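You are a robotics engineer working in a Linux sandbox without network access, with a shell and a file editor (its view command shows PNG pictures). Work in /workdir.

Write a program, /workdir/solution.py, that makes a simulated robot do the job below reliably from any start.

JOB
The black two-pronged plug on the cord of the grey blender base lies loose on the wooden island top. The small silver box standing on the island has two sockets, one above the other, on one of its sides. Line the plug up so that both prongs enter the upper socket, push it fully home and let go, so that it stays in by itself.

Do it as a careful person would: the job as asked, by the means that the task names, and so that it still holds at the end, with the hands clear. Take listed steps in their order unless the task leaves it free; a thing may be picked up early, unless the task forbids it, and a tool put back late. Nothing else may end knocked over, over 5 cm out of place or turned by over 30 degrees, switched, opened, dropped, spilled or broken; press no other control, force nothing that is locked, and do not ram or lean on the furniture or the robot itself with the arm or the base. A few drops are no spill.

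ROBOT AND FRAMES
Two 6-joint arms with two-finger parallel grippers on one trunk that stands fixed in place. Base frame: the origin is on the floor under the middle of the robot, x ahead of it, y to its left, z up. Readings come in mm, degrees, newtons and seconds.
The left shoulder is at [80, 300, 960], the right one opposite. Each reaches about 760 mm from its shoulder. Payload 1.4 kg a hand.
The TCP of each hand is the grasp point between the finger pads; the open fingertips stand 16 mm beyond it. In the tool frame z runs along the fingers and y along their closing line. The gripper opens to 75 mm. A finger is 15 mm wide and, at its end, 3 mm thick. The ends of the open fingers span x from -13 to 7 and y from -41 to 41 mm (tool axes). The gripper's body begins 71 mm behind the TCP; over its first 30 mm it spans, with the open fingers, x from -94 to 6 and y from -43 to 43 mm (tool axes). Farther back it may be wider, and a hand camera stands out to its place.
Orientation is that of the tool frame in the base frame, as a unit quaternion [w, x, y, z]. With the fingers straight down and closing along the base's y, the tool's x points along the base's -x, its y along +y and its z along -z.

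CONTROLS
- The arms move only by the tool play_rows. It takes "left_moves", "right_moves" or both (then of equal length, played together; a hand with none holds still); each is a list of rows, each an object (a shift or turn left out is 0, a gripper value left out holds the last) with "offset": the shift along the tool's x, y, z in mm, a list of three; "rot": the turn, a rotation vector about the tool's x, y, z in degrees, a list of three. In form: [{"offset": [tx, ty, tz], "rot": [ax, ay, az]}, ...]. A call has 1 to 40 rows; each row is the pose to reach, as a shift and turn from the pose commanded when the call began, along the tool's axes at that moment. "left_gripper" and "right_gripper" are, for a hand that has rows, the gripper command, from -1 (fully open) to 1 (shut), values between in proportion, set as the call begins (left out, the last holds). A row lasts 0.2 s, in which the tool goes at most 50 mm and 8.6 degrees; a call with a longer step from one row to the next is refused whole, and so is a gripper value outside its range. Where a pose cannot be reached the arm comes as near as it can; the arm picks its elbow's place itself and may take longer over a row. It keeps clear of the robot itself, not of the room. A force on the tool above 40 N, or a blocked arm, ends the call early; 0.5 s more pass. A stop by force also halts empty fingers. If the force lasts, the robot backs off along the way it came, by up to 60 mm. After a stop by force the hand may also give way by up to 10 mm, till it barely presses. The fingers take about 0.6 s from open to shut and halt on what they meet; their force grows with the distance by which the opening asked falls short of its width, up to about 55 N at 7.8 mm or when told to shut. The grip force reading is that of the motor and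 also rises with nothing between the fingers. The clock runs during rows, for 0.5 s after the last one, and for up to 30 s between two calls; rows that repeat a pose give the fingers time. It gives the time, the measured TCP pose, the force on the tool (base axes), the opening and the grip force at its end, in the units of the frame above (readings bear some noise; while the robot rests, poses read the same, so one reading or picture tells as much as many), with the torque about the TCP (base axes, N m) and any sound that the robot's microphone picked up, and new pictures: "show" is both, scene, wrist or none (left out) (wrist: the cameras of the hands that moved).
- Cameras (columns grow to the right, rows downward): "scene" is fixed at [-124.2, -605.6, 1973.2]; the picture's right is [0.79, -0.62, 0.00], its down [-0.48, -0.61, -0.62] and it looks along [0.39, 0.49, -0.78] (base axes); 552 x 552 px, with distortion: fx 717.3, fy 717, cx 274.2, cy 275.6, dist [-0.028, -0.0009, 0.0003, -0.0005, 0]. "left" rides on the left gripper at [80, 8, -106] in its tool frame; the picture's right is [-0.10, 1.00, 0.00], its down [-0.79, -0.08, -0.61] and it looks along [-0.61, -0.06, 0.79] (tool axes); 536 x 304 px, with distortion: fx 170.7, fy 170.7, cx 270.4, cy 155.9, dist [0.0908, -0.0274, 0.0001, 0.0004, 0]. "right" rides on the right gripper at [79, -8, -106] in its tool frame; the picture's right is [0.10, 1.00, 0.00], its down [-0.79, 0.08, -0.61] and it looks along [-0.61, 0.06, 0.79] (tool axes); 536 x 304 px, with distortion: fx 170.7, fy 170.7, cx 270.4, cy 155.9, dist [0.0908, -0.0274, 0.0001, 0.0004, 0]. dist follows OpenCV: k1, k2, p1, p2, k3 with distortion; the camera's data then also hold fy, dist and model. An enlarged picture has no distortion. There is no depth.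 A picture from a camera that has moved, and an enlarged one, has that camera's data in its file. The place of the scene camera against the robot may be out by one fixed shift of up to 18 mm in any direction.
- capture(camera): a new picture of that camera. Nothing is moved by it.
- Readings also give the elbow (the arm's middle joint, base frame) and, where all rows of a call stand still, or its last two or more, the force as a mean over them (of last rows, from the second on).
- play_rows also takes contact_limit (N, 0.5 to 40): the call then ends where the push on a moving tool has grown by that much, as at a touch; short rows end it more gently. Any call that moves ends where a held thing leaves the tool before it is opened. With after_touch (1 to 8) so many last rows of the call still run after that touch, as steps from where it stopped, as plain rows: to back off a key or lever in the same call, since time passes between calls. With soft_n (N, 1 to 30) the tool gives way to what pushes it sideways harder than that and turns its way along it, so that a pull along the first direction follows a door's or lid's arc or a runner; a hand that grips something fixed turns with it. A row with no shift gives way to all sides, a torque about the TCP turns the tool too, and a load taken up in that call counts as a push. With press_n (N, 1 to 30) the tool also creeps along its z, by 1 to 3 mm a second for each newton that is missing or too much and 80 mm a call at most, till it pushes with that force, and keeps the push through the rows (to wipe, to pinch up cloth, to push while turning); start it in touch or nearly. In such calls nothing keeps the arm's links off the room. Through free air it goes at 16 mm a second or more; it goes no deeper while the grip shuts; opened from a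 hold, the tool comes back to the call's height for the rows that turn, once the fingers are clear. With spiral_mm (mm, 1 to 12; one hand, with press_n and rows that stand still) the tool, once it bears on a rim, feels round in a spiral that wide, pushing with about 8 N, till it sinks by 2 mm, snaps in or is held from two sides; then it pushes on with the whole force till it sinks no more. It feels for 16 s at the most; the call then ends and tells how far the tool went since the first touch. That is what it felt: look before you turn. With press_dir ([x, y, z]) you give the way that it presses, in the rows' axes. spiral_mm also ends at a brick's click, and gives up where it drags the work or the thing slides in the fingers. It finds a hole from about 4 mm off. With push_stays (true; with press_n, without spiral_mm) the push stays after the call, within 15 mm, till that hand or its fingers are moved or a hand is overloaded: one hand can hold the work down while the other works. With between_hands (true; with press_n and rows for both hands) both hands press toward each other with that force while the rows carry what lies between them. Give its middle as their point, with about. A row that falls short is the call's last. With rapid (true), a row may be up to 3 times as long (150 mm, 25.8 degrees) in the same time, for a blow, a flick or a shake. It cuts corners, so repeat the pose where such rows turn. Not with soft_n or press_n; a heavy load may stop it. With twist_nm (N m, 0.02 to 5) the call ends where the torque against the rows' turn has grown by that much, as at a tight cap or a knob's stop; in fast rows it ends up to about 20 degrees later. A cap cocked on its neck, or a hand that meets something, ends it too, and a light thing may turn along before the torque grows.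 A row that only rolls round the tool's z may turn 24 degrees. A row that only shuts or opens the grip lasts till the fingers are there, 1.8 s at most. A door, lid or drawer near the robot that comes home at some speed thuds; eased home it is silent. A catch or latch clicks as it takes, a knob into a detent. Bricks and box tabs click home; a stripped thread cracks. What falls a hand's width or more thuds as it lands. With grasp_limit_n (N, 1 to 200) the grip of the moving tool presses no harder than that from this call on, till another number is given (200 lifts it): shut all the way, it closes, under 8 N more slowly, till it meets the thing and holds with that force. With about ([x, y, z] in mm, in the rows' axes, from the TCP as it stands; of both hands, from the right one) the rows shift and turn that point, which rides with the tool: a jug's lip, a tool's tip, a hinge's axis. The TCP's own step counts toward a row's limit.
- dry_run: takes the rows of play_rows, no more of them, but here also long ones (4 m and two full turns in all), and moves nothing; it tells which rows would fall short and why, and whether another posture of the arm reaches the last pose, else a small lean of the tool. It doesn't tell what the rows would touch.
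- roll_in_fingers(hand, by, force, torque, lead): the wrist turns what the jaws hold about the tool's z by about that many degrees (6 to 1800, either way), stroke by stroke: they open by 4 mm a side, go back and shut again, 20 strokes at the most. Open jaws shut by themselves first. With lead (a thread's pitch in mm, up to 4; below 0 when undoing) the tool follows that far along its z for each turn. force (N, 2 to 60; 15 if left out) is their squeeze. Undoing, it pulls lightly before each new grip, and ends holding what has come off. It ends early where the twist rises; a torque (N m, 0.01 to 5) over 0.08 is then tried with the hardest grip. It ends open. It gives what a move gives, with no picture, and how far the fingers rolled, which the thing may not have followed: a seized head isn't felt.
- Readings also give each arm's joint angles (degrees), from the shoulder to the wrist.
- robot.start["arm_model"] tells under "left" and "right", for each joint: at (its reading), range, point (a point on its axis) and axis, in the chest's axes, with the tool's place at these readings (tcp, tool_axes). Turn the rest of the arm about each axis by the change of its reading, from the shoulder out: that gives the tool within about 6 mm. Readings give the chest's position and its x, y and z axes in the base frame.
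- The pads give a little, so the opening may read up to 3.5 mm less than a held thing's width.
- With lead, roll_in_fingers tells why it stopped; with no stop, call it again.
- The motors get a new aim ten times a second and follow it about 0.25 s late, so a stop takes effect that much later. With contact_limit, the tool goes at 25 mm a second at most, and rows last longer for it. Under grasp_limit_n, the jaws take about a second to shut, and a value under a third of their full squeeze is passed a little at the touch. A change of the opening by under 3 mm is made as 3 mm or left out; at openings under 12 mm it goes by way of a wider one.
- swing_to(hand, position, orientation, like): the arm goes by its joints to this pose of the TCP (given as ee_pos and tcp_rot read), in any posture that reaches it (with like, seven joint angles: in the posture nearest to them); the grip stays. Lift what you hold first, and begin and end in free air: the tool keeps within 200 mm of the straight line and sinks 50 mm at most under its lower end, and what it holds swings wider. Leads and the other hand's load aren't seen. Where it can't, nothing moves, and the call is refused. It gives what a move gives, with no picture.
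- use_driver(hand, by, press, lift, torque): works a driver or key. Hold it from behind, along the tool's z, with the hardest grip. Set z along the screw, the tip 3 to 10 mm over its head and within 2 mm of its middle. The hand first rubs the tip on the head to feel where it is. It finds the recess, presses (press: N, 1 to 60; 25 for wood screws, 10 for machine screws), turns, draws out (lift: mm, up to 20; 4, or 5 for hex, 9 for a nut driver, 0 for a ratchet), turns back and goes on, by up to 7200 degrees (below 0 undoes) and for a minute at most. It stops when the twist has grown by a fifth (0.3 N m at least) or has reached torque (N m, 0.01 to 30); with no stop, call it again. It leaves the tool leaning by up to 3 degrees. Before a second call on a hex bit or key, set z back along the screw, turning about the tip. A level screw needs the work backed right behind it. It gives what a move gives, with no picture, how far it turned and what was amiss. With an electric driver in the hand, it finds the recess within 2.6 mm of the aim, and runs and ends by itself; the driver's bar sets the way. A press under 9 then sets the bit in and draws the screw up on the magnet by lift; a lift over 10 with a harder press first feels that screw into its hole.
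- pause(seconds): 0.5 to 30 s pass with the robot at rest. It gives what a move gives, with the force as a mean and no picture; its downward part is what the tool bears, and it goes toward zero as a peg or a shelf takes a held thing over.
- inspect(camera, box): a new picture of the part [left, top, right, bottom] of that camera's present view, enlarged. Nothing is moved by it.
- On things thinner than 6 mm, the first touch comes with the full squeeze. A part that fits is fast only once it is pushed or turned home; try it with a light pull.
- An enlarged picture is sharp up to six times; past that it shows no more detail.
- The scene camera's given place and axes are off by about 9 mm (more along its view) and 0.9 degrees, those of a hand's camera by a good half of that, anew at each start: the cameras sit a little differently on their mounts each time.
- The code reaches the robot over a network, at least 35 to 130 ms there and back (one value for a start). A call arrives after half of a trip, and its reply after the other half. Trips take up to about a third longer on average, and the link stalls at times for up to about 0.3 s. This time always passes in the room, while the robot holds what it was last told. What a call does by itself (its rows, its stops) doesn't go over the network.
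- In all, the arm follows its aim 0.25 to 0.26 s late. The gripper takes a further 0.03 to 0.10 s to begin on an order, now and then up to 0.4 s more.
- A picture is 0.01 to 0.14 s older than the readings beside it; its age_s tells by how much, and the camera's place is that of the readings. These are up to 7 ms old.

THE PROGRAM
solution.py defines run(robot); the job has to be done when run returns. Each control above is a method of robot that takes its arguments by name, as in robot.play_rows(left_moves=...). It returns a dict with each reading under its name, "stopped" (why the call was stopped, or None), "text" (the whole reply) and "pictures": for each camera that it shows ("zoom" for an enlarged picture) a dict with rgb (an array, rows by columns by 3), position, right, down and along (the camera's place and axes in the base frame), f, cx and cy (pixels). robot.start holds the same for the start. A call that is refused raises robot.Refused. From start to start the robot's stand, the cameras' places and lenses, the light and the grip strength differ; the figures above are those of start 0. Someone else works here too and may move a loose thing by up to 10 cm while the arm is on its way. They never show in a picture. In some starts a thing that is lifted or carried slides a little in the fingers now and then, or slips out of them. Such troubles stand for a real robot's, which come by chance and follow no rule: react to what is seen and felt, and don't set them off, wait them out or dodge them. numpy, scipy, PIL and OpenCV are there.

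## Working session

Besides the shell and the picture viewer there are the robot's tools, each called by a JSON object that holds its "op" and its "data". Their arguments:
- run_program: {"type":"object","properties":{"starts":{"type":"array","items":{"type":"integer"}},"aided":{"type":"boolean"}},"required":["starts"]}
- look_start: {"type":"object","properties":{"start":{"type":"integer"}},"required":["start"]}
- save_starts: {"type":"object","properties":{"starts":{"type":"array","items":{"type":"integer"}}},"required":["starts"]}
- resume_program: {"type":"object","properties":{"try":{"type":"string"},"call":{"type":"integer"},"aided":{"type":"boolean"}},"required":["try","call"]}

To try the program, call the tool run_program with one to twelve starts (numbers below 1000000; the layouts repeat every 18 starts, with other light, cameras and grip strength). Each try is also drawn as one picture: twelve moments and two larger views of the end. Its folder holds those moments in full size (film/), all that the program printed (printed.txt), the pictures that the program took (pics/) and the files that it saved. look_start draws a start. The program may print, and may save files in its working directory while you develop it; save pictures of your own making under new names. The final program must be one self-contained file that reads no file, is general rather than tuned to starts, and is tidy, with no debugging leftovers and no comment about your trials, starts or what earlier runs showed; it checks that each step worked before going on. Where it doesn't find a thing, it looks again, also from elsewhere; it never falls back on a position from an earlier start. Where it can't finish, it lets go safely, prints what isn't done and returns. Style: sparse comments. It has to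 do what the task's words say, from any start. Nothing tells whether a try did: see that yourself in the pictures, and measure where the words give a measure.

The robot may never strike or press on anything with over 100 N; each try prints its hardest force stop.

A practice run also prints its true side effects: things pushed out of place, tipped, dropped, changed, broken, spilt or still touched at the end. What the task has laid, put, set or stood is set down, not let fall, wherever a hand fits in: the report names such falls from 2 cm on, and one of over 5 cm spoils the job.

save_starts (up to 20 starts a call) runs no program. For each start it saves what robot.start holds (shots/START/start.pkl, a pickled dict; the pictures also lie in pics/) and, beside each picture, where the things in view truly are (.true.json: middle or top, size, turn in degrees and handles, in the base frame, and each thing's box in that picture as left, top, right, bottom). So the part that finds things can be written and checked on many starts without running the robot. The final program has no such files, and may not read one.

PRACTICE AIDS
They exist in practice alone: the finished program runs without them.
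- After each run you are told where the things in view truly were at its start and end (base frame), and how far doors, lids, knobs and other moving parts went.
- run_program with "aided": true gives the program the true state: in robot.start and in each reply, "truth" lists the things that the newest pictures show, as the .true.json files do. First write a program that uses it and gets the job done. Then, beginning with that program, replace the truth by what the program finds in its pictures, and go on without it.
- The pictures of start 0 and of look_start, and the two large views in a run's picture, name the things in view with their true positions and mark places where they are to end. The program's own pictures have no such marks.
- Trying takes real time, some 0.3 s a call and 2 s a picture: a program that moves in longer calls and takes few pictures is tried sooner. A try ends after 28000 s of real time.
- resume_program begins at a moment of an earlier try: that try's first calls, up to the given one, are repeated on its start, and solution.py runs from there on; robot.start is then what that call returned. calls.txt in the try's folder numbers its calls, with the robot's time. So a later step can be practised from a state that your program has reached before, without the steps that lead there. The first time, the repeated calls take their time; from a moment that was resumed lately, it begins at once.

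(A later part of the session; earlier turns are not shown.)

```bash
cd /workdir; cat > lib0.py <<'EOF'
import numpy as np, cv2, pickle, time
from scipy.spatial.transform import Rotation as Rot

def unit(v):
    v=np.asarray(v,float); return v/np.linalg.norm(v)
def quat2R(q): return Rot.from_quat([q[1],q[2],q[3],q[0]]).as_matrix()
def R2quat(R):
    q=Rot.from_matrix(R).as_quat(); return [q[3],q[0],q[1],q[2]]
def frame(z,x):
    z=unit(z); x=unit(np.asarray(x,float)-z*np.dot(x,z)); return np.column_stack([x,np.cross(z,x),z])
def project(pic,P):
    P=np.atleast_2d(P)-np.asarray(pic['position'])
    d=P@np.asarray(pic['along']); x=P@np.asarray(pic['right'])/d; y=P@np.asarray(pic['down'])/d
    if pic.get('dist') is not None:
        k1,k2,p1,p2,k3=pic['dist']; r=x*x+y*y; g=1+k1*r+k2*r*r+k3*r**3
        x,y=x*g+2*p1*x*y+p2*(r+2*x*x),y*g+p1*(r+2*y*y)+2*p2*x*y
    return np.column_stack([pic['f']*x+pic['cx'],pic.get('fy',pic['f'])*y+pic['cy']])
class Bot:
    def __init__(s,robot):
        s.r=robot; s.last=robot.start
        s.cmd={h:s.pose(h) for h in('left','right')}
        s.log=[]
    def pose(s,h): return np.array(s.last[h+'_ee_pos']),quat2R(s.last[h+'_tcp_rot'])
    def move(s,h,p,R=None,step=30,ang=7,hold=1,**kw):
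        p0,R0=s.cmd[h]; R=R0 if R is None else R; p=np.asarray(p,float)
        d=R0.T@(p-p0); rv=Rot.from_matrix(R0.T@R).as_rotvec(degrees=True)
        n=int(max(1,np.ceil(np.linalg.norm(d)/step),np.ceil(np.linalg.norm(rv)/ang)))
        rows=[{'offset':list(d*(i+1)/n),'rot':list(rv*(i+1)/n)} for i in range(n)]
        rows+=[rows[-1]]*hold
        s.last=s.r.play_rows(**{h+'_moves':rows},**kw); s.cmd[h]=(p,R)
        q,Q=s.pose(h)
        print(h,'to',p.round(1),'err',(q-p).round(1),Rot.from_matrix(Q@R.T).as_rotvec(degrees=True).round(1),'F',s.last[h+'_contact_force'],'J',s.last[h+'_joint angles'],s.last['stopped'])
        return s.last
    def zoom(s,cam,pic,P,half,name=None):
        u=project(pic,P)[0]
        r=s.r.inspect(camera=cam,box=[int(u[0]-half),int(u[1]-half),int(u[0]+half),int(u[1]+half)])
        z=r['pictures']['zoom']
        print(name,{k:(v if k!='rgb' else v.shape) for k,v in z.items()})
        return z
EOF
cat lib0.py > solution.py; cat >> solution.py <<'EOF'

def run(robot):
    import os
    print(os.getcwd(), os.listdir('.'))
    b=Bot(robot)
    T={t['name']:t for t in robot.start['truth']} if isinstance(robot.start['truth'],list) else robot.start['truth']
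    print(robot.start['truth'])
    plug=np.array(T['blender plug']['centre']); sock=np.array(T['island outlet upper socket']['centre'])
    sc=robot.start['pictures']['scene']
    b.zoom('scene',sc,plug,30,'plug')
    b.zoom('scene',sc,sock,46,'sock')
    p,R=b.cmd['left']
    b.move('left',[p[0],p[1],1100])
    r=b.move('left',[plug[0]+0,plug[1]+20,1050],show='both')
    print(r['text'])
    pic=r['pictures']['left']
    b.zoom('left',pic,plug,40,'plug')
    b.zoom('left',pic,sock,50,'sock')
    p,R=b.cmd['right']
    b.move('right',[p[0],p[1],1000])
    R=frame([0.5,0.8,-0.1],[0,0,1])
    print(robot.dry_run(right_moves=[{'offset':[0,0,-10]}]))
EOF
```

```text
(no output)
```

{"op": "run_program", "data": {"starts": [9], "aided": true}}

```text
start 9: the program crashed; ended at 4 s after 6 calls; force stops 0; side effects: none; picture: runs/002_start9/film.png
truly, at the start (base frame, mm): blender plug middle [500.0, 100.0, 918.0], turned -179.0 degrees; island outlet upper socket middle [490.0, -76.0, 998.0], turned -180.0 degrees; wind-up timer middle [529.0, 372.0, 942.0], turned 20.0 degrees; timer dial middle [539.0, 345.0, 944.0], turned to 0.0 degrees (shut 0.0, open 300.0); thing middle [490.0, -130.0, 965.0], turned -180.0 degrees; blender cord middle [557.0, 57.0, 949.0]; blender speed dial middle [680.0, 243.0, 985.0], turned to 0.0 degrees (shut 0.0, open 120.0); blender middle [680.0, 150.0, 975.0], turned -180.0 degrees; blender drive middle [680.0, 150.0, 1046.0], turned to -0.0 degrees (shut 0.0, open 180.0); boiled potato middle [748.0, 334.0, 926.0]; mashing bowl middle [750.0, 330.0, 936.0], turned 180.0 degrees
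truly, at the end (base frame, mm): blender plug middle [500.0, 100.0, 918.0], turned -179.0 degrees; island outlet upper socket middle [490.0, -76.0, 998.0], turned -180.0 degrees; timer dial middle [539.0, 345.0, 944.0], turned to 0.0 degrees (shut 0.0, open 300.0); wind-up timer middle [529.0, 372.0, 942.0], turned 20.0 degrees; blender cord middle [557.0, 57.0, 949.0]; thing middle [490.0, -130.0, 965.0], turned -180.0 degrees; blender speed dial middle [680.0, 243.0, 985.0], turned to 0.0 degrees (shut 0.0, open 120.0); blender middle [680.0, 150.0, 975.0], turned -180.0 degrees; mashing bowl middle [750.0, 330.0, 936.0], turned 180.0 degrees; boiled potato middle [748.0, 334.0, 926.0]; kitchen scale middle [720.0, -50.0, 909.0], turned 0.0 degrees
truly, parts that move: timer dial turns from 0 (shut) to 300 (open) degrees: 0 at the start, 0 to 0 on the way, 0 at the end; blender speed dial turns from 0 (shut) to 120 (open) degrees: 0 at the start, 0 to 0 on the way, 0 at the end; blender drive turns from 0 (shut) to 180 (open) degrees: -0 at the start, -0 to -0 on the way, -0 at the end
1.1, 'cy': -233.2, 'age_s': 0.129, 'rgb': (552, 552, 3)}
sock {'position': array([  53.5,  467.9, 1695.7]), 'right': array([-0.8315, -0.5556,  0.    ]), 'down': array([-0.4161,  0.6227, -0.6627]), 'along': array([ 0.3681, -0.551 , -0.7489]), 'f': 3183.4, 'cx': 475.0, 'cy': 465.6, 'age_s': 0.11, 'rgb': (552, 552, 3)}
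left to [ 308.6  302.4 1100. ] err [ -0.4   0.8 -63.9] [ 0.  -0.5 -0. ] F [-3.3, -0.6, -2.9] J [-0.5, 4.6, 0.0, 86.8, 87.5, 90.3, -0.4] None
left to [ 500.  120. 1050.] err [-106.5  106.6  -35.2] [-0.6 -1.9 -0.1] F [-7.0, 0.9, -3.4] J [11.2, 23.9, 0.0, 67.1, 86.2, 90.3, 11.0] None
t: 3.3
left_ee_pos: [393.5, 226.6, 1014.8]
left_tcp_rot: [0.023, 0.001, 1.0, -0.002]
left_contact_force: [-7.0, 0.9, -3.4]
left_moment: [-0.07, -0.22, -0.04]
left_opening: 75.0
left_grip_force: 0.1
left_joint angles: [11.2, 23.9, 0.0, 67.1, 86.2, 90.3, 11.0]
left_elbow: [184.9, 274.9, 1200.9]
left hand out of reach, approached as far as the arm can: row 4 (row 4: joint 4 at its end (1 is at the shoulder); short by 10.0 mm and 0.0 degrees)
right_ee_pos: [306.2, -300.5, 884.6]
right_tcp_rot: [0.001, 0.0, 1.0, 0.004]
right_contact_force: [1.4, 0.2, 0.3]
right_moment: [0.02, -0.01, 0.0]
right_opening: 75.0
right_grip_force: 0.2
right_joint angles: [-0.3, 8.0, 0.0, 118.3, 53.6, 89.6, -0.3]
right_elbow: [117.1, -300.0, 1221.1]
left joints allow a turn about the tool's z of: [130.0, -110.0]
chest position: [-0.1, 0.1, 960.1]
chest axes: [[1.0, 0.0, 0.0], [0.0, 1.0, 0.0], [0.0, 0.0, 1.0]]
plug {'position': array([ 308.2,  235.9, 1116.3]), 'right': array([ 1.020e-01,  9.948e-01, -2.000e-04]), 'down': array([ 0.7559, -0.0773,  0.65  ]), 'along': array([ 0.6466, -0.0666, -0.7599]), 'f': 659.2, 'cx': 536.4, 'cy': 91.9, 'age_s': 0.137, 'rgb': (306, 536, 3)}
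Traceback (most recent call last):
  File "solution.py", line 57, in run
    b.zoom('left',pic,sock,50,'sock')
    ~~~~~~^^^^^^^^^^^^^^^^^^^^^^^^^^^
  File "solution.py", line 36, in zoom
    r=s.r.inspect(camera=cam,box=[int(u[0]-half),int(u[1]-half),int(u[0]+half),int(u[1]+half)])
Refused: -13 is not a number from 0 to 536
```

```bash
cd /workdir; ls -R runs/002_start9; head -c 600 runs/002_start9/printed.txt; echo; cat runs/002_start9/calls.txt; python3 -c "
import cv2,glob,numpy as np
f=sorted(glob.glob('runs/002_start9/pics/*zoom*.png'));print(f)
a=[cv2.imread(x) for x in f[:2]]
cv2.imwrite('tmp/a.png',np.hstack(a))"
```

```text
runs/002_start9:
calls.txt
film
film.png
pics
printed.txt
solution.py

runs/002_start9/film:
00_0s.png
01_0s.png
02_0s.png
03_3s.png
04_3s.png
05_3s.png
06_3s.png
07_3s.png
08_3s.png
09_4s.png
10_4s.png
11_4s.png

runs/002_start9/pics:
000_left.json
000_left.png
000_right.json
000_right.png
000_scene.json
000_scene.png
001_zoom.json
001_zoom.png
002_zoom.json
002_zoom.png
004_left.json
004_left.png
004_scene.json
004_scene.png
005_zoom.json
005_zoom.png
/workdir/runs/002_start9 ['.link', 'solution.py', 'printed.txt', 'pics']
[{'name': 'blender plug', 'centre': [500.0, 100.0, 918.0], 'size': [24.0, 20.0, 36.0], 'yaw': -179.0, 'tilt': 0, 'foot_top_z': [900.0, 936.0]}, {'name': 'island outlet upper socket', 'centre': [490.0, -76.0, 998.0], 'size': [76.0, 60.0, 7.0], 'yaw': -180.0, 'tilt': 90, 'foot_top_z': [968.0, 1028.0]}, {'name': 'wind-up timer', 'centre': [529.0, 372.0, 942.0], 'size': [80.0, 45.0, 85.0], 'yaw': 20.0, 'tilt': 0, 'foot_top_z': [900.0, 985.0]}, {'name': 'timer dial', 'centre': [539.0, 345.0, 944.0], 'handles': [[541.0, 339.0, 
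1 0.1 s inspect
2 0.1 s inspect
3 1.9 s play_rows
4 3.3 s play_rows
5 3.5 s inspect
['runs/002_start9/pics/001_zoom.png', 'runs/002_start9/pics/002_zoom.png', 'runs/002_start9/pics/005_zoom.png']
```

View /workdir/tmp/a.png

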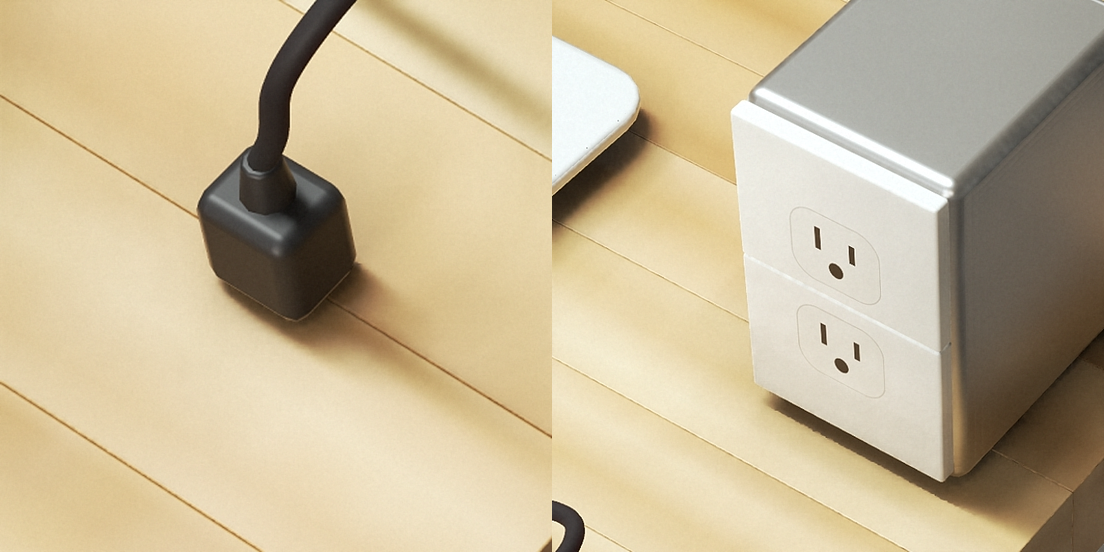

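```bash
cd /workdir; cat > kin.py <<'EOF'
import numpy as np
from scipy.spatial.transform import Rotation as Rot
def unit(v):
    v=np.asarray(v,float); return v/np.linalg.norm(v)
def rotm(v):
    a=np.linalg.norm(v)
    if a<1e-12: return np.eye(3)
    x,y,z=np.asarray(v)/a; K=np.array([[0,-z,y],[z,0,-x],[-y,x,0]])
    return np.eye(3)+np.sin(a)*K+(1-np.cos(a))*K@K
def rotv(R): return Rot.from_matrix(R).as_rotvec()
def frame(z,x):
    z=unit(z); x=unit(np.asarray(x,float)-z*np.dot(x,z)); return np.column_stack([x,np.cross(z,x),z])
class Kin:
    def __init__(s,start,hand):
        m=start['arm_model'][hand]; s.idx=[i for i,a in enumerate(m['axis']) if np.linalg.norm(a)>.5]
        o=np.array(start['chest position']); C=np.array(start['chest axes']).T
        s.at=np.radians(m['at'])[s.idx]; s.lim=np.radians(m['range'])[s.idx]
        s.pt=np.array(m['point'])[s.idx]@C.T+o; s.ax=np.array([unit(m['axis'][i]) for i in s.idx])@C.T
        s.tcp=C@m['tcp']+o; u,_,v=np.linalg.svd(C@np.array(m['tool_axes']).T); s.R=u@v
    def fk(s,q):
        R=np.eye(3); t=np.zeros(3); P=[]; A=[]
        for p,a,d in zip(s.pt,s.ax,q-s.at):
            P.append(R@p+t); A.append(R@a)
            Q=rotm(a*d); t=t+R@(p-Q@p); R=R@Q
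        return R@s.tcp+t,R@s.R,np.array(P),np.array(A)
    def ik(s,p,R,q,it=40):
        q=q.copy()
        for _ in range(it):
            t,Q,P,A=s.fk(q); e=np.r_[p-t,200*rotv(R@Q.T)]
            if np.linalg.norm(e)<.05: break
            J=np.vstack([np.cross(A,t-P).T,200*A.T])
            d=np.linalg.solve(J.T@J+25*np.eye(6),J.T@e); q=np.clip(q+d*min(1,.3/np.abs(d).max()),*s.lim.T)
        return q,np.linalg.norm(e)
    def margin(s,q): return np.degrees(np.minimum(q-s.lim[:,0],s.lim[:,1]-q).min())
EOF
cat > t1.py <<'EOF'
from kin import *
import pickle
st=pickle.load(open('shots/9/start.pkl','rb'))
K={h:Kin(st,h) for h in('left','right')}
k=K['left']; print(k.fk(np.radians([11.2,23.9,67.1,86.2,90.3,11.0]))[0])
Rx=rotm([-np.pi/2,0,0])
def best(k,p,R):
    out=[]
    for q7 in(-90,0,90):
      for q5 in (0,):
        q0=k.at.copy(); q0[5]=np.radians(q7); q0[3]=q5
        q,e=k.ik(np.array(p,float),R,q0,80); out.append((e>1,-k.margin(q) if e<1 else e,np.degrees(q).round(0)))
    out.sort(key=lambda x:x[:2]); o=out[0]
    return f"{'NO ' if o[0] else 'ok '}{abs(o[1]):4.0f} {o[2]}"
for h in('left','right'):
  for dx in(0,100):
    print('=====',h,dx)
    for name,lst in(('A',[0,20,35,50]),('B',[90,70,50])):
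        for a in lst:
          for sx in(1,-1):
            r=np.radians(a)
            if name=='A': R=frame([0,np.sin(r),-np.cos(r)],np.array([0,-np.cos(r),-np.sin(r)])*sx)
            else: R=frame([np.cos(r),0,-np.sin(r)],np.array([-np.sin(r),0,-np.cos(r)])*sx)
            print(name,a,sx,'pick',best(K[h],[500+dx,100,915],R),'| ins',best(K[h],[490+dx,-58,985],Rx@R))
EOF
python3 t1.py
```

```text
[ 393.50880179  226.35145479 1015.02869552]
===== left 0
A 0 1 pick ok    8 [ 20.  48.  52.  80.  90. 110.] | ins NO  221 [ 23.  56.  94. -60.  23. 118.]
A 0 -1 pick NO   40 [ 29.  73.   2.  88.  90. -61.] | ins ok   22 [ 24.  39.  98. -47.  24.  -0.]
A 20 1 pick NO  106 [ 26.  68.  10.  88. 108. 117.] | ins NO   84 [ 23.  40.  91.   2.  30. 118.]
A 20 -1 pick NO   76 [ 34.  74.   7.  88. 107. -55.] | ins ok   31 [ 27.  36.  78.  15.  33. -34.]
A 35 1 pick NO  119 [ 31.  70.   7.  88. 121. 118.] | ins NO   37 [ 25.  40.  77.  33.  42. 118.]
A 35 -1 pick NO  107 [ 37.  67.  27.  81. 118. -49.] | ins ok   41 [ 30.  44.  54.  47.  45. -45.]
A 50 1 pick NO  148 [ 36.  74.   4.  88. 135. 118.] | ins NO   19 [ 27.  44.  59.  56.  55. 118.]
A 50 -1 pick NO  139 [ 39.  71.  27.  81. 127. -42.] | ins NO    9 [ 34.  55.  28.  72.  58. -49.]
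B 90 1 pick NO   46 [22. 73.  3. 88. 90. 23.] | ins ok   20 [ 22.  52.  86. -47.  22.  90.]
B 90 -1 pick NO  123 [  28.   39.   67.   74.   90. -118.] | ins ok   24 [ 26.  38. 112. -60.  26. -90.]
B 70 1 pick ok   30 [25. 41. 63. 58. 98. 24.] | ins ok   28 [ 24.  42. 105. -57.  44.  90.]
B 70 -1 pick NO  116 [  31.   25.   97.   42.  100. -118.] | ins ok   23 [ 33.  33. 122. -65.  53. -90.]
B 50 1 pick ok   64 [ 29.  25.  95.  24. 108.  23.] | ins ok   25 [ 30.  35. 118. -63.  70.  90.]
B 50 -1 pick NO  122 [  35.   19.  118.    8.  111. -118.] | ins ok   22 [ 42.  32. 124. -66.  82. -90.]
===== left 100
A 0 1 pick NO   41 [ 16.  63.  27.  80.  90. 107.] | ins NO  221 [ 19.  75.  53. -38.  19. 118.]
A 0 -1 pick NO   60 [ 24.  67.  21.  80.  90. -66.] | ins ok   18 [ 20.  59.  60. -29.  20.  -0.]
A 20 1 pick NO   73 [ 22.  75.   2.  88. 109. 112.] | ins NO   63 [ 19.  66.  41.  31.  28. 118.]
A 20 -1 pick NO   84 [ 29.  70.  21.  80. 108. -61.] | ins NO   11 [ 22.  77.   2.  54.  30. -39.]
A 35 1 pick NO   87 [ 26.  72.  11.  88. 122. 118.] | ins NO   29 [ 20.  70.  21.  61.  40. 118.]
A 35 -1 pick NO  107 [ 32.  73.  20.  81. 120. -56.] | ins NO   47 [ 25.  62.  25.  59.  42. -49.]
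A 50 1 pick NO  104 [ 29.  74.  12.  88. 135. 118.] | ins NO   45 [ 22.  66.  21.  73.  54. 118.]
A 50 -1 pick NO  135 [ 34.  75.  23.  80. 131. -49.] | ins NO   63 [ 28.  58.  30.  60.  56. -50.]
B 90 1 pick NO   79 [19. 68. 19. 80. 90. 19.] | ins ok   16 [ 18.  80.  29. -19.  18.  90.]
B 90 -1 pick NO  146 [  22.   62.   28.   81.   86. -118.] | ins ok   20 [ 22.  54.  81. -45.  22. -90.]
B 70 1 pick NO   33 [21. 75.  2. 83. 97. 20.] | ins ok   28 [ 20.  59.  71. -40.  40.  90.]
B 70 -1 pick NO  136 [  25.   45.   65.   52.   98. -118.] | ins ok   28 [ 27.  47.  96. -52.  47. -90.]
B 50 1 pick ok   52 [ 23.  46.  60.  36. 105.  18.] | ins ok   28 [ 24.  49.  90. -49.  64.  90.]
B 50 -1 pick NO  144 [  28.   35.   94.   14.  107. -118.] | ins ok   28 [ 34.  44. 101. -55.  74. -90.]
===== right 0
A 0 1 pick NO   86 [ 45.  67.  22.  80.  90. -45.] | ins NO  311 [ 43.  72.  28.  81. 143.  -9.]
A 0 -1 pick NO   60 [ 39.  63.  29.  80.  91. 118.] | ins NO  217 [ 45.  70.  22.  84. 170. 118.]
A 20 1 pick NO   56 [ 41.  63.  28.  73.  75. -47.] | ins NO  230 [ 44.  77.  10.  88. 137. -24.]
A 20 -1 pick NO   32 [ 34.  64.  28.  75.  74. 118.] | ins NO  189 [ 45.  69.   9.  88. 153. 118.]
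A 35 1 pick NO   19 [ 38.  62.  29.  63.  63. -46.] | ins NO  184 [ 43.  64.  28.  81. 129. -36.]
A 35 -1 pick NO   31 [ 31.  56.  51.  53.  61. 118.] | ins NO  182 [ 42.  67.   4.  88. 141. 118.]
A 50 1 pick ok   43 [ 34.  56.  45.  45.  51. -43.] | ins NO  146 [ 42.  61.  28.  81. 120. -44.]
A 50 -1 pick NO   45 [ 29.  51.  70.  29.  48. 118.] | ins NO  166 [ 38.  65.   2.  88. 127. 118.]
B 90 1 pick NO   86 [40. 77.  2. 88. 91. 40.] | ins NO  248 [ 43.  65.  31.  85. 158.  51.]
B 90 -1 pick NO   77 [  45.   75.    2.   88.   88. -118.] | ins NO  313 [ 46.  80.  27.  88. 178. 118.]
B 70 1 pick NO   56 [ 43.  65.  25.  74. 104.  41.] | ins NO  231 [ 45.  68.  29.  81. 166.  55.]
B 70 -1 pick NO   51 [  50.   71.   14.   82.  105. -118.] | ins NO  271 [ 47.  81.  16.  88. 178. 118.]
B 50 1 pick ok   12 [ 47.  70.  14.  66. 118.  40.] | ins NO   83 [ 48.  84.   2.  88. 178.  20.]
B 50 -1 pick NO   58 [  53.   49.   67.   37.  121. -118.] | ins NO  273 [  49.   79.   18.   88.  172. -100.]
===== right 100
A 0 1 pick NO  154 [ 39.  70.  20.  80.  91. -52.] | ins NO  311 [ 38.  87.   2.  88. 155. -11.]
A 0 -1 pick NO  107 [ 34.  69.  19.  80.  93. 118.] | ins NO  179 [ 39.  79.   2.  88. 170. 118.]
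A 20 1 pick NO  126 [ 35.  69.  19.  75.  73. -51.] | ins NO  213 [ 38.  71.  27.  80. 144. -35.]
A 20 -1 pick NO   86 [ 29.  68.  25.  73.  73. 118.] | ins NO  160 [ 37.  63.  27.  80. 153. 118.]
A 35 1 pick NO   88 [ 32.  66.  27.  61.  61. -51.] | ins NO  179 [ 37.  69.  24.  80. 134. -43.]
A 35 -1 pick NO   60 [ 27.  72.  22.  66.  59. 118.] | ins NO  139 [ 35.  68.  10.  88. 141. 118.]
A 50 1 pick NO   58 [ 29.  80.   2.  65.  48. -47.] | ins NO  147 [ 36.  67.  21.  81. 124. -50.]
A 50 -1 pick NO   46 [ 24.  77.  20.  55.  46. 118.] | ins NO  123 [ 31.  67.   8.  88. 129. 118.]
B 90 1 pick NO  161 [34. 71. 19. 80. 89. 36.] | ins NO  270 [ 37.  69.  28.  80. 160.  63.]
B 90 -1 pick NO  137 [  39.   68.   23.   80.   88. -118.] | ins NO  270 [ 39.  81.  20.  86. 178. 118.]
B 70 1 pick NO  118 [ 37.  78.   2.  80. 102.  35.] | ins NO   94 [ 39.  88.   2.  69. 178. -21.]
B 70 -1 pick NO  103 [  42.   66.   29.   67.  103. -118.] | ins NO  232 [  40.   71.   29.   83.  168. -118.]
B 50 1 pick NO   54 [ 41.  74.  12.  58. 114.  32.] | ins NO   14 [ 41.  85.  14.   8. 178. -73.]
B 50 -1 pick NO   88 [  45.   75.   17.   56.  117. -118.] | ins NO   76 [ 41.  52.  72.  15. 178. 118.]
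```

View /workdir/runs/002_start9/film.png

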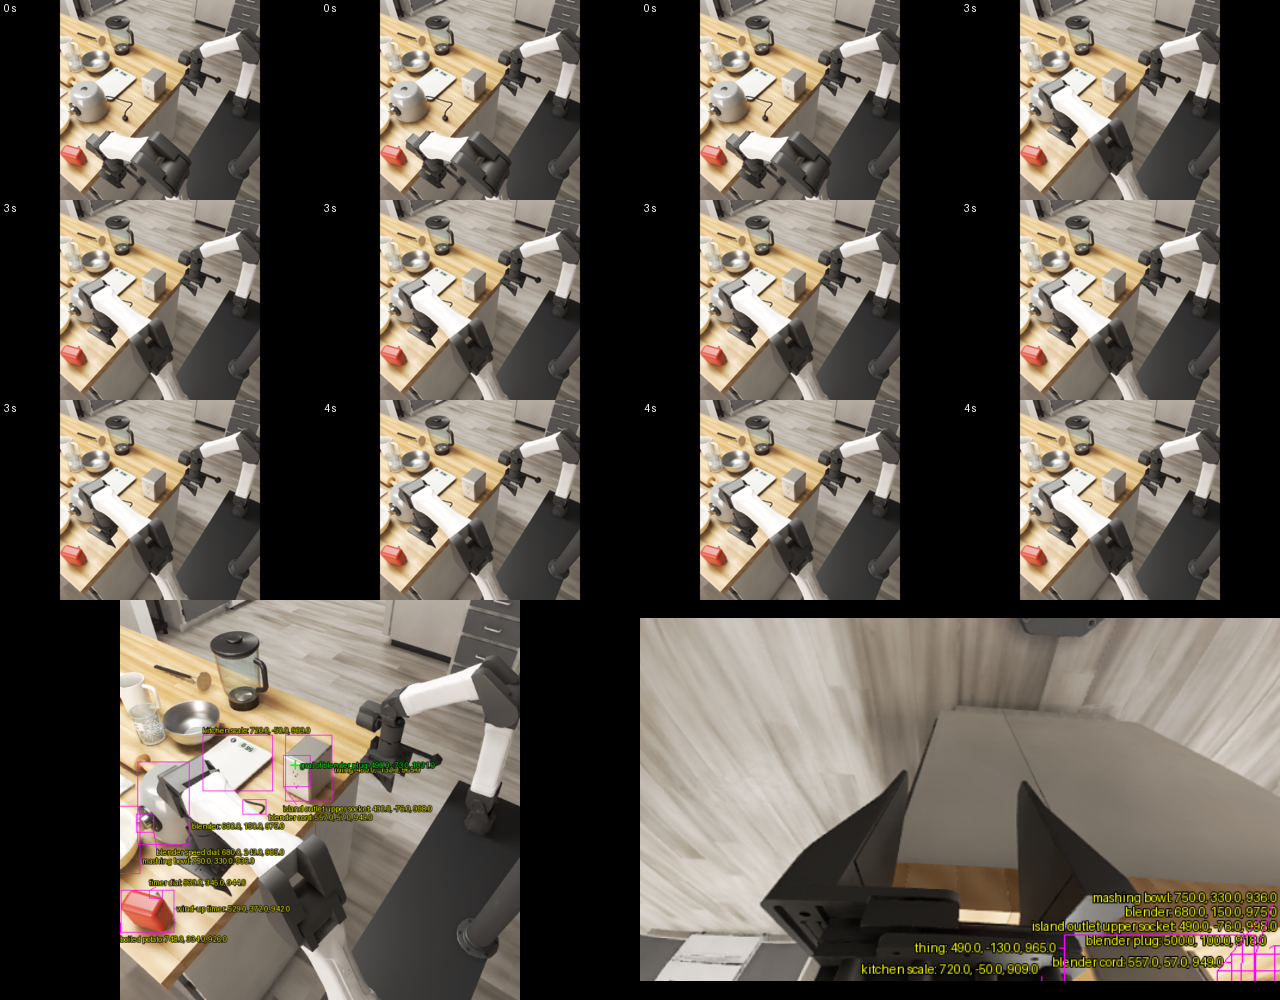

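```bash
cd /workdir; cat > lib0.py <<'EOF'
import numpy as np, cv2, pickle, time
def quat2R(q): return Rot.from_quat([q[1],q[2],q[3],q[0]]).as_matrix()
def R2quat(R):
    q=Rot.from_matrix(R).as_quat(); return [float(x) for x in (q[3],q[0],q[1],q[2])]
def project(pic,P):
    P=np.atleast_2d(P)-np.asarray(pic['position'])
    d=P@np.asarray(pic['along']); x=P@np.asarray(pic['right'])/d; y=P@np.asarray(pic['down'])/d
    if pic.get('dist') is not None:
        k1,k2,p1,p2,k3=pic['dist']; r=x*x+y*y; g=1+k1*r+k2*r*r+k3*r**3
        x,y=x*g+2*p1*x*y+p2*(r+2*x*x),y*g+p1*(r+2*y*y)+2*p2*x*y
    return np.column_stack([pic['f']*x+pic['cx'],pic.get('fy',pic['f'])*y+pic['cy']])
class Bot:
    def __init__(s,robot):
        s.r=robot; s.last=robot.start
        s.cmd={h:s.pose(h) for h in('left','right')}
        s.pics=dict(robot.start.get('pictures',{}))
        s.n=0
    def pose(s,h): return np.array(s.last[h+'_ee_pos']),quat2R(s.last[h+'_tcp_rot'])
    def truth(s,name,r=None):
        for t in (r or s.last).get('truth') or []:
            if t['name']==name: return t
    def note(s,h):
        p,R=s.cmd[h]; q,Q=s.pose(h); s.pics.update(s.last.get('pictures',{})); s.n+=1
        t=s.truth('blender plug')
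        print(s.n,h[0],'at',q.round(1),'err',(q-p).round(1),Rot.from_matrix(Q@R.T).as_rotvec(degrees=True).round(1),'F',s.last[h+'_contact_force'],'J',[round(x) for x in s.last[h+'_joint angles']],'op',s.last[h+'_opening'],s.last[h+'_grip_force'],s.last['stopped'] or '', t and (t['centre'],t['yaw'],t['tilt']) or '')
        for l in s.last['text'].split('\n'):
            if not l.startswith(('t:','left_','right_','chest','left joints','right joints')): print('    >',l)
    def move(s,h,p,R=None,step=30,ang=7,hold=1,**kw):
        p0,R0=s.cmd[h]; R=R0 if R is None else R; p=np.asarray(p,float)
        d=R0.T@(p-p0); rv=Rot.from_matrix(R0.T@R).as_rotvec(degrees=True)
        n=int(max(1,np.ceil(np.linalg.norm(d)/step),np.ceil(np.linalg.norm(rv)/ang)))
        rows=[{'offset':list(d*(i+1)/n),'rot':list(rv*(i+1)/n)} for i in range(n)]
        rows+=[rows[-1]]*hold
        s.last=s.r.play_rows(**{h+'_moves':rows},**kw); s.cmd[h]=(p,R)
        s.note(h)
        return s.last
    def zoom(s,cam,P,half,name=None):
        pic=s.pics[cam]; H,W=pic['rgb'].shape[:2]
        u=project(pic,P)[0]; hw,hh=half,half*H/W
        u=np.clip(u,[hw,hh],[W-hw,H-hh])
        r=s.r.inspect(camera=cam,box=[int(u[0]-hw),int(u[1]-hh),int(u[0]+hw),int(u[1]+hh)]); s.n+=1
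        return r['pictures']['zoom']
EOF
cat > mk.sh <<'EOF'
cat kin.py lib0.py "$1" > solution.py
EOF
cat > e1.py <<'EOF'

def run(robot):
    b=Bot(robot)
    plug=np.array(b.truth('blender plug')['centre']); sock=np.array(b.truth('island outlet upper socket')['centre'])
    p,R=b.cmd['left']
    b.move('left',[p[0],p[1],960])
    r=np.radians(55); R=frame([np.cos(r),0,-np.sin(r)],[-np.sin(r),0,-np.cos(r)])
    b.move('left',[plug[0]-100,plug[1]+60,1020],R,show='both')
    b.zoom('left',plug,60)
    b.zoom('scene',[plug[0]-100,plug[1]+60,1060],80)
    p,Q=b.cmd['right']
    b.move('right',[p[0],p[1],960])
    r=np.radians(60); Q=rotm([0,0,np.radians(60)])@frame([np.cos(r),0,-np.sin(r)],[-np.sin(r),0,-np.cos(r)])
    b.move('right',[plug[0]-130,-130,1000],Q,show='both')
    b.move('left',[plug[0]-60,plug[1],960],R,show='both',left_gripper=-0.3)
    b.zoom('left',plug,60)
    b.zoom('right',plug+[-30,0,60],130)
EOF
sh mk.sh e1.py
cat > sheet.py <<'EOF'
import sys,glob,cv2,numpy as np
# usage: sheet.py rundir out cols name...
d,out,cols=sys.argv[1],sys.argv[2],int(sys.argv[3]); ims=[]
for n in sys.argv[4:]:
    for f in sorted(glob.glob(f'{d}/pics/{n}*.png')):
        im=cv2.imread(f); cv2.putText(im,f.split('/')[-1][:-4],(3,14),0,.5,(0,255,255),1); ims.append(im)
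rows=[]
for i in range(0,len(ims),cols):
    r=ims[i:i+cols]; H=max(x.shape[0] for x in r)
    rows.append(np.hstack([cv2.copyMakeBorder(x,0,H-x.shape[0],0,2,0) for x in r]))
W=max(r.shape[1] for r in rows)
cv2.imwrite(out,np.vstack([cv2.copyMakeBorder(r,0,2,0,W-r.shape[1],0) for r in rows]))
EOF
```

```text
(no output)
```

{"op": "run_program", "data": {"starts": [0], "aided": true}}

```text
start 0: the program ran to its end; ended at 10 s after 9 calls; force stops 0; side effects: none; picture: runs/003_start0/film.png
truly, at the start (base frame, mm): blender plug middle [500.0, 100.0, 918.0], turned -179.0 degrees; island outlet upper socket middle [490.0, -76.0, 998.0], turned -180.0 degrees; wind-up timer middle [529.0, 372.0, 942.0], turned 20.0 degrees; timer dial middle [539.0, 345.0, 944.0], turned to 0.0 degrees (shut 0.0, open 300.0); thing middle [490.0, -130.0, 965.0], turned -180.0 degrees; blender cord middle [557.0, 57.0, 949.0]; blender speed dial middle [680.0, 243.0, 985.0], turned to 0.0 degrees (shut 0.0, open 120.0); blender middle [680.0, 150.0, 975.0], turned -180.0 degrees; blender drive middle [680.0, 150.0, 1046.0], turned to -0.0 degrees (shut 0.0, open 180.0); boiled potato middle [748.0, 334.0, 926.0]; mashing bowl middle [750.0, 330.0, 936.0], turned 180.0 degrees
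truly, at the end (base frame, mm): blender plug middle [500.0, 100.0, 918.0], turned -179.0 degrees; island outlet upper socket middle [490.0, -76.0, 998.0], turned -180.0 degrees; thing middle [490.0, -130.0, 965.0], turned -180.0 degrees; blender cord middle [557.0, 57.0, 949.0]; blender middle [680.0, 150.0, 975.0], turned -180.0 degrees; blender drive middle [680.0, 150.0, 1046.0], turned to -0.0 degrees (shut 0.0, open 180.0); timer dial middle [539.0, 345.0, 944.0], turned to 0.0 degrees (shut 0.0, open 300.0); blender speed dial middle [680.0, 243.0, 985.0], turned to 0.0 degrees (shut 0.0, open 120.0); wind-up timer middle [529.0, 372.0, 942.0], turned 20.0 degrees; kitchen scale middle [720.0, -50.0, 909.0], turned 0.0 degrees; mashing bowl middle [750.0, 330.0, 936.0], turned 180.0 degrees; boiled potato middle [748.0, 334.0, 926.0]; kitchen scale tare button middle [775.0, -136.0, 919.0], slid to -0.0 (shut 0.0, open 2.0)
truly, parts that move: timer dial turns from 0 (shut) to 300 (open) degrees: 0 at the start, 0 to 0 on the way, 0 at the end; blender speed dial turns from 0 (shut) to 120 (open) degrees: 0 at the start, 0 to 0 on the way, 0 at the end; blender drive turns from 0 (shut) to 180 (open) degrees: -0 at the start, -0 to -0 on the way, -0 at the end; kitchen scale tare button slides from 0 (shut) to 2 (open) mm: -0 at the start, -0 to -0 on the way, -0 at the end
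1 l at [302.8 301.7 955.5] err [-2.   0.  -4.5] [-0.   0.9  0.1] F [0.0, 0.7, -1.8] J [0, 4, 0, 106, 71, 90, 0] op 75.0 0.1  ([500.0, 100.0, 918.0], -179.0, 0)
2 l at [ 397.1  161.9 1020. ] err [-2.9  1.9  0. ] [-0.2  0.4 -0.1] F [-3.0, 1.4, -1.5] J [26, 0, 0, 99, 49, 104, 22] op 75.0 0.1  ([500.0, 100.0, 918.0], -179.0, 0)
5 r at [ 305.6 -300.2  956.8] err [-1.1  0.  -3.2] [-0.   0.9  0. ] F [-1.6, -1.3, -3.1] J [0, 5, 0, 105, 71, 90, 0] op 75.0 0.1  ([500.0, 100.0, 918.0], -179.0, 0)
6 r at [ 367.5 -133.2  999.3] err [-2.5 -3.2 -0.7] [-0.1  0.4 -0.6] F [-3.8, -1.8, -1.6] J [24, 2, 0, 99, 54, 73, -31] op 75.0 0.1  ([500.0, 100.0, 918.0], -179.0, 0)
7 l at [437.1 102.3 961.3] err [-2.9  2.3  1.3] [-0.3  0.1 -0.3] F [-3.9, 3.1, -0.6] J [32, 14, 0, 96, 39, 107, 27] op 49.0 0.0  ([500.0, 100.0, 918.0], -179.0, 0)
```

```bash
cd /workdir; ls runs/003_start0/pics | grep png | tr '\n' ' '; python3 sheet.py runs/003_start0 tmp/a.png 3 002_left 003 006_right 007_left 008 009 004 007_scene 006_scene
```

```text
000_left.png 000_right.png 000_scene.png 002_left.png 002_scene.png 003_zoom.png 004_zoom.png 006_right.png 006_scene.png 007_left.png 007_scene.png 008_zoom.png 009_zoom.png 
```

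View /workdir/tmp/a.png

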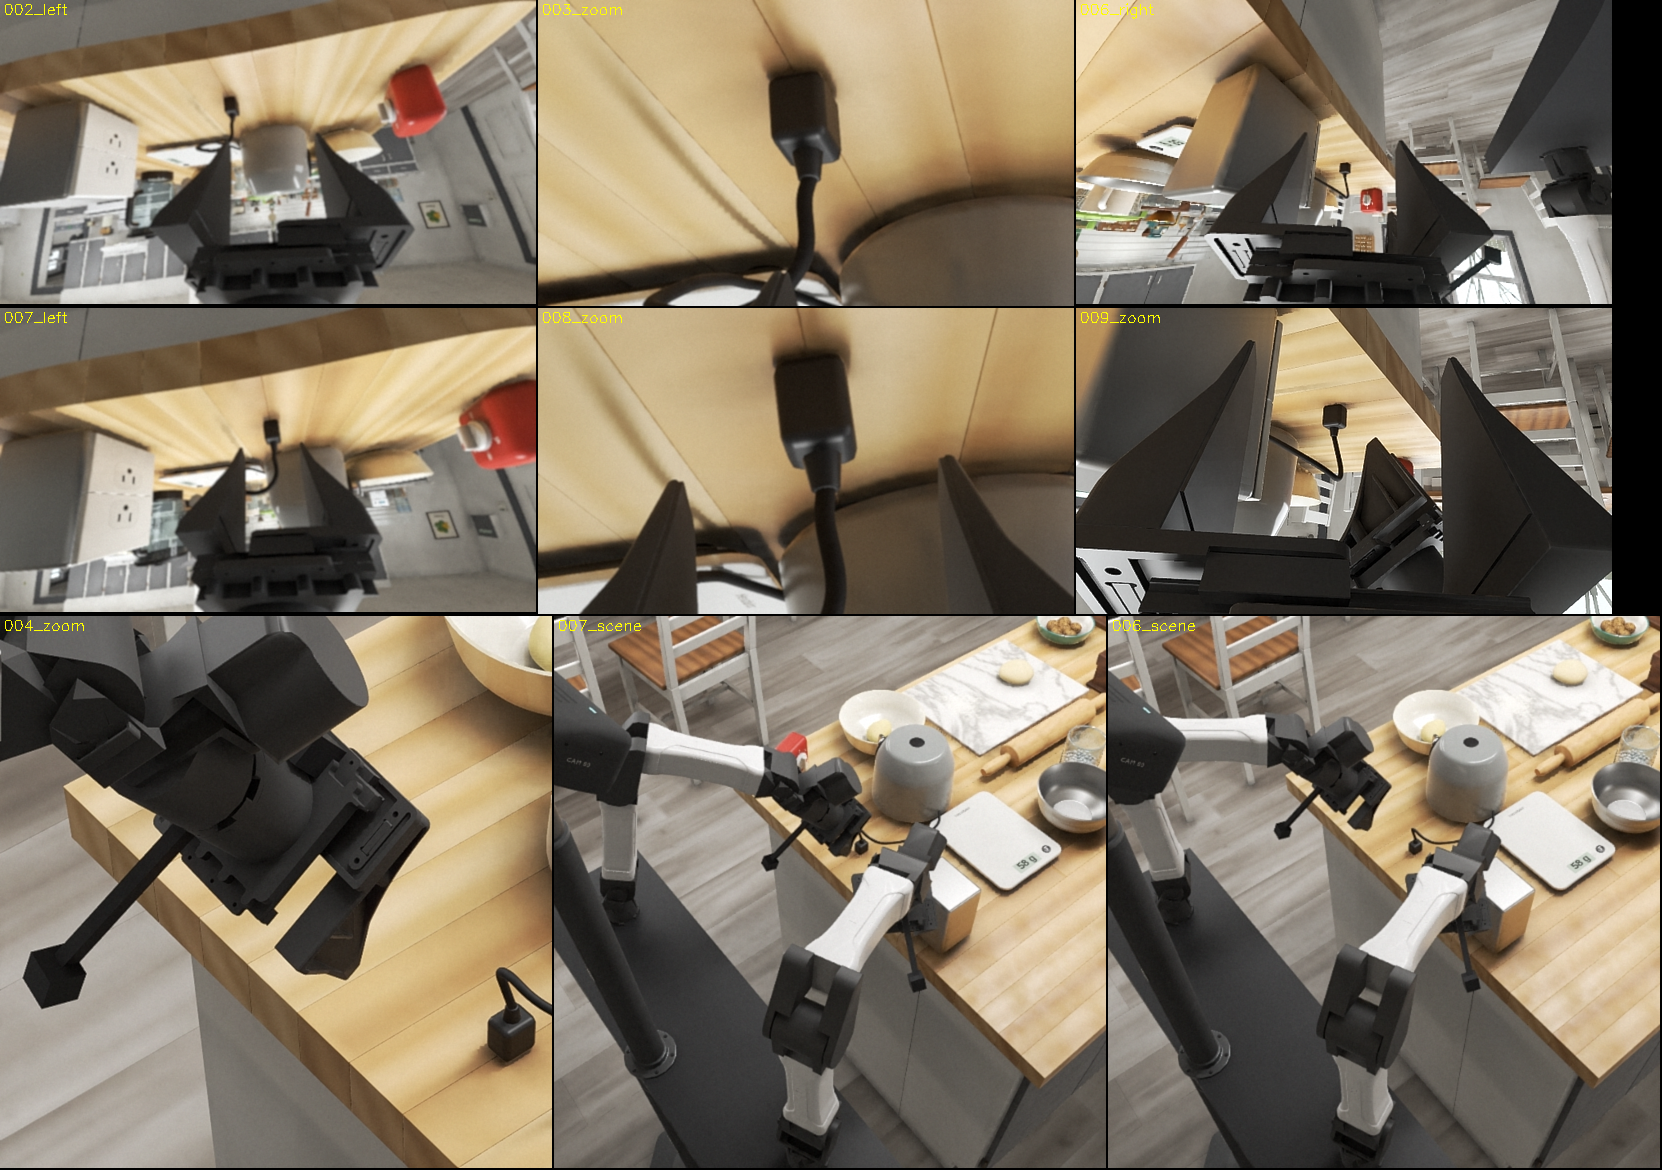

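```bash
cd /workdir; cat > e1.py <<'EOF'

def run(robot):
    b=Bot(robot)
    plug=np.array(b.truth('blender plug')['centre']); sock=np.array(b.truth('island outlet upper socket')['centre'])
    p,R=b.cmd['left']
    b.move('left',[p[0],p[1],960])
    r=np.radians(55); R=frame([np.cos(r),0,-np.sin(r)],[-np.sin(r),0,-np.cos(r)])
    b.move('left',[plug[0]-100,plug[1]+60,1000],R)
    p,Q=b.cmd['right']
    b.move('right',[p[0],p[1],960])
    r=np.radians(60); Q=rotm([0,0,np.radians(60)])@frame([np.cos(r),0,-np.sin(r)],[-np.sin(r),0,-np.cos(r)])
    b.move('right',[plug[0]-130,-130,1030],Q,show='wrist')
    b.move('left',[plug[0]-60,plug[1],950],R,left_gripper=-0.3)
    b.move('left',[plug[0]-30,plug[1],928],R,show='wrist')
    b.zoom('left',plug,60)
    b.move('left',[plug[0]-2,plug[1]-2,921],R,show='wrist',step=8)
    b.zoom('left',plug,60)
    b.zoom('right',plug+[-10,0,30],60)
    b.move('left',b.cmd['left'][0],R,show='wrist',hold=5,left_gripper=1)
    b.zoom('left',plug,60)
    b.zoom('right',plug+[-10,0,30],60)
    b.move('left',[plug[0]-2,plug[1],985],R,show='wrist',step=15)
    b.zoom('left',b.cmd['left'][0],60)
    b.zoom('right',b.cmd['left'][0],60)
    R=rotm([-np.pi/2,0,0])@R
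    b.move('left',[sock[0],40,985],R,show='both',step=15,ang=5)
    b.zoom('left',b.cmd['left'][0],60)
    b.zoom('right',b.cmd['left'][0],60)
    b.move('left',[sock[0],-25,985],R,show='both',step=15,ang=5)
    b.zoom('left',b.cmd['left'][0]+[0,-25,0],90)
    b.zoom('scene',b.cmd['left'][0],60)
EOF
sh mk.sh e1.py
```

```text
(no output)
```

{"op": "run_program", "data": {"starts": [0], "aided": true}}

```text
start 0: the program ran to its end; ended at 23 s after 22 calls; force stops 0; side effects: blender cord is still touched; picture: runs/004_start0/film.png
truly, at the start (base frame, mm): blender plug middle [500.0, 100.0, 918.0], turned -179.0 degrees; island outlet upper socket middle [490.0, -76.0, 998.0], turned -180.0 degrees; wind-up timer middle [529.0, 372.0, 942.0], turned 20.0 degrees; timer dial middle [539.0, 345.0, 944.0], turned to 0.0 degrees (shut 0.0, open 300.0); thing middle [490.0, -130.0, 965.0], turned -180.0 degrees; blender cord middle [557.0, 57.0, 949.0]; blender speed dial middle [680.0, 243.0, 985.0], turned to 0.0 degrees (shut 0.0, open 120.0); blender middle [680.0, 150.0, 975.0], turned -180.0 degrees; blender drive middle [680.0, 150.0, 1046.0], turned to -0.0 degrees (shut 0.0, open 180.0); boiled potato middle [748.0, 334.0, 926.0]; mashing bowl middle [750.0, 330.0, 936.0], turned 180.0 degrees
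truly, at the end (base frame, mm): blender plug middle [516.0, 22.0, 920.0], turned -180.0 degrees; island outlet upper socket middle [490.0, -76.0, 998.0], turned -180.0 degrees; thing middle [490.0, -130.0, 965.0], turned -180.0 degrees; blender cord middle [574.0, 10.0, 949.0]; kitchen scale middle [720.0, -50.0, 909.0], turned 0.0 degrees; blender middle [680.0, 150.0, 975.0], turned -180.0 degrees; blender drive middle [680.0, 150.0, 1046.0], turned to -0.0 degrees (shut 0.0, open 180.0); kitchen scale tare button middle [775.0, -136.0, 919.0], slid to -0.0 (shut 0.0, open 2.0); blender speed dial middle [680.0, 243.0, 985.0], turned to 0.0 degrees (shut 0.0, open 120.0); timer dial middle [539.0, 345.0, 944.0], turned to 0.0 degrees (shut 0.0, open 300.0); wind-up timer middle [529.0, 372.0, 942.0], turned 20.0 degrees; steel mixing bowl middle [900.0, -100.0, 938.0], turned 180.0 degrees
truly, parts that move: timer dial turns from 0 (shut) to 300 (open) degrees: 0 at the start, 0 to 0 on the way, 0 at the end; blender speed dial turns from 0 (shut) to 120 (open) degrees: 0 at the start, 0 to 0 on the way, 0 at the end; blender drive turns from 0 (shut) to 180 (open) degrees: -0 at the start, -0 to -0 on the way, -0 at the end; kitchen scale tare button slides from 0 (shut) to 2 (open) mm: -0 at the start, -0 to -0 on the way, -0 at the end
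1 l at [302.8 301.7 955.5] err [-2.   0.  -4.5] [-0.   0.9  0.1] F [0.0, 0.7, -1.8] J [0, 4, 0, 106, 71, 90, 0] op 75.0 0.1  ([500.0, 100.0, 918.0], -179.0, 0)
2 l at [397.7 160.9 999.6] err [-2.3  0.9 -0.4] [-0.1  0.4 -0.3] F [1.9, -0.7, 1.6] J [26, 0, 0, 104, 45, 104, 22] op 75.0 0.1  ([500.0, 100.0, 918.0], -179.0, 0)
3 r at [ 304.8 -299.9  956.3] err [-1.9  0.3 -3.7] [0.1 0.9 0.1] F [-0.2, -0.5, -3.4] J [0, 4, 0, 105, 71, 90, 0] op 75.0 0.0  ([500.0, 100.0, 918.0], -179.0, 0)
4 r at [ 368.2 -133.2 1029.6] err [-1.8 -3.2 -0.4] [-0.1  0.5 -0.5] F [-3.7, -2.2, -2.5] J [24, 3, 0, 92, 60, 73, -32] op 75.0 0.1  ([500.0, 100.0, 918.0], -179.0, 0)
5 l at [436.7 103.2 950.7] err [-3.3  3.2  0.7] [-0.2  0.4 -0.1] F [-3.4, 3.1, -1.2] J [32, 15, 0, 98, 37, 107, 27] op 49.0 0.1  ([500.0, 100.0, 918.0], -179.0, 0)
6 l at [466.3  98.5 932.6] err [-3.7 -1.5  4.6] [-0.4 -0.4  0. ] F [-5.4, 1.7, 0.8] J [30, 21, 0, 94, 33, 107, 26] op 49.0 0.1  ([503.0, 101.0, 920.0], 176.0, 11)
8 l at [496.5  96.1 927.8] err [-1.5 -1.9  6.8] [-0.5 -0.9  0.1] F [-5.9, 2.4, 0.2] J [28, 26, 0, 88, 33, 106, 24] op 49.0 0.2  ([518.0, 107.0, 921.0], 150.0, 48)
11 l at [497.3  97.2 927.1] err [-0.7 -0.8  6.1] [-0.4 -0.6  0. ] F [-4.3, 1.0, -0.1] J [28, 27, 0, 87, 33, 106, 24] op 0.0 42.0  ([521.0, 136.0, 921.0], 141.0, 50)
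14 l at [495.7  99.7 979.2] err [-2.3 -0.3 -5.8] [ 0.4  0.7 -0. ] F [-1.9, 0.9, -1.3] J [28, 27, 0, 75, 47, 106, 24] op 0.0 42.2  ([520.0, 102.0, 923.0], 154.0, 25)
17 l at [491.8  41.6 992.1] err [1.8 1.6 7.1] [-0.1 -1.2  0.2] F [-0.7, 0.3, 2.6] J [15, 31, 0, 125, -66, 50, 90] op 0.0 42.4  ([511.0, 77.0, 922.0], 161.0, 22)
20 l at [487.8 -23.2 988.8] err [-2.2  1.8  3.8] [-0.2 -0.6 -0.3] F [-4.5, 2.7, 1.9] J [24, 34, 0, 120, -64, 58, 90] op 0.0 42.2  ([515.0, 25.0, 920.0], 177.0, 13)
```

```bash
cd /workdir; ls runs; python3 sheet.py runs/004_start0 tmp/a.png 3 006_left 007 008_left 009 010 012 013 015 016
```

```text
002_start9
003_start0
004_start0
```

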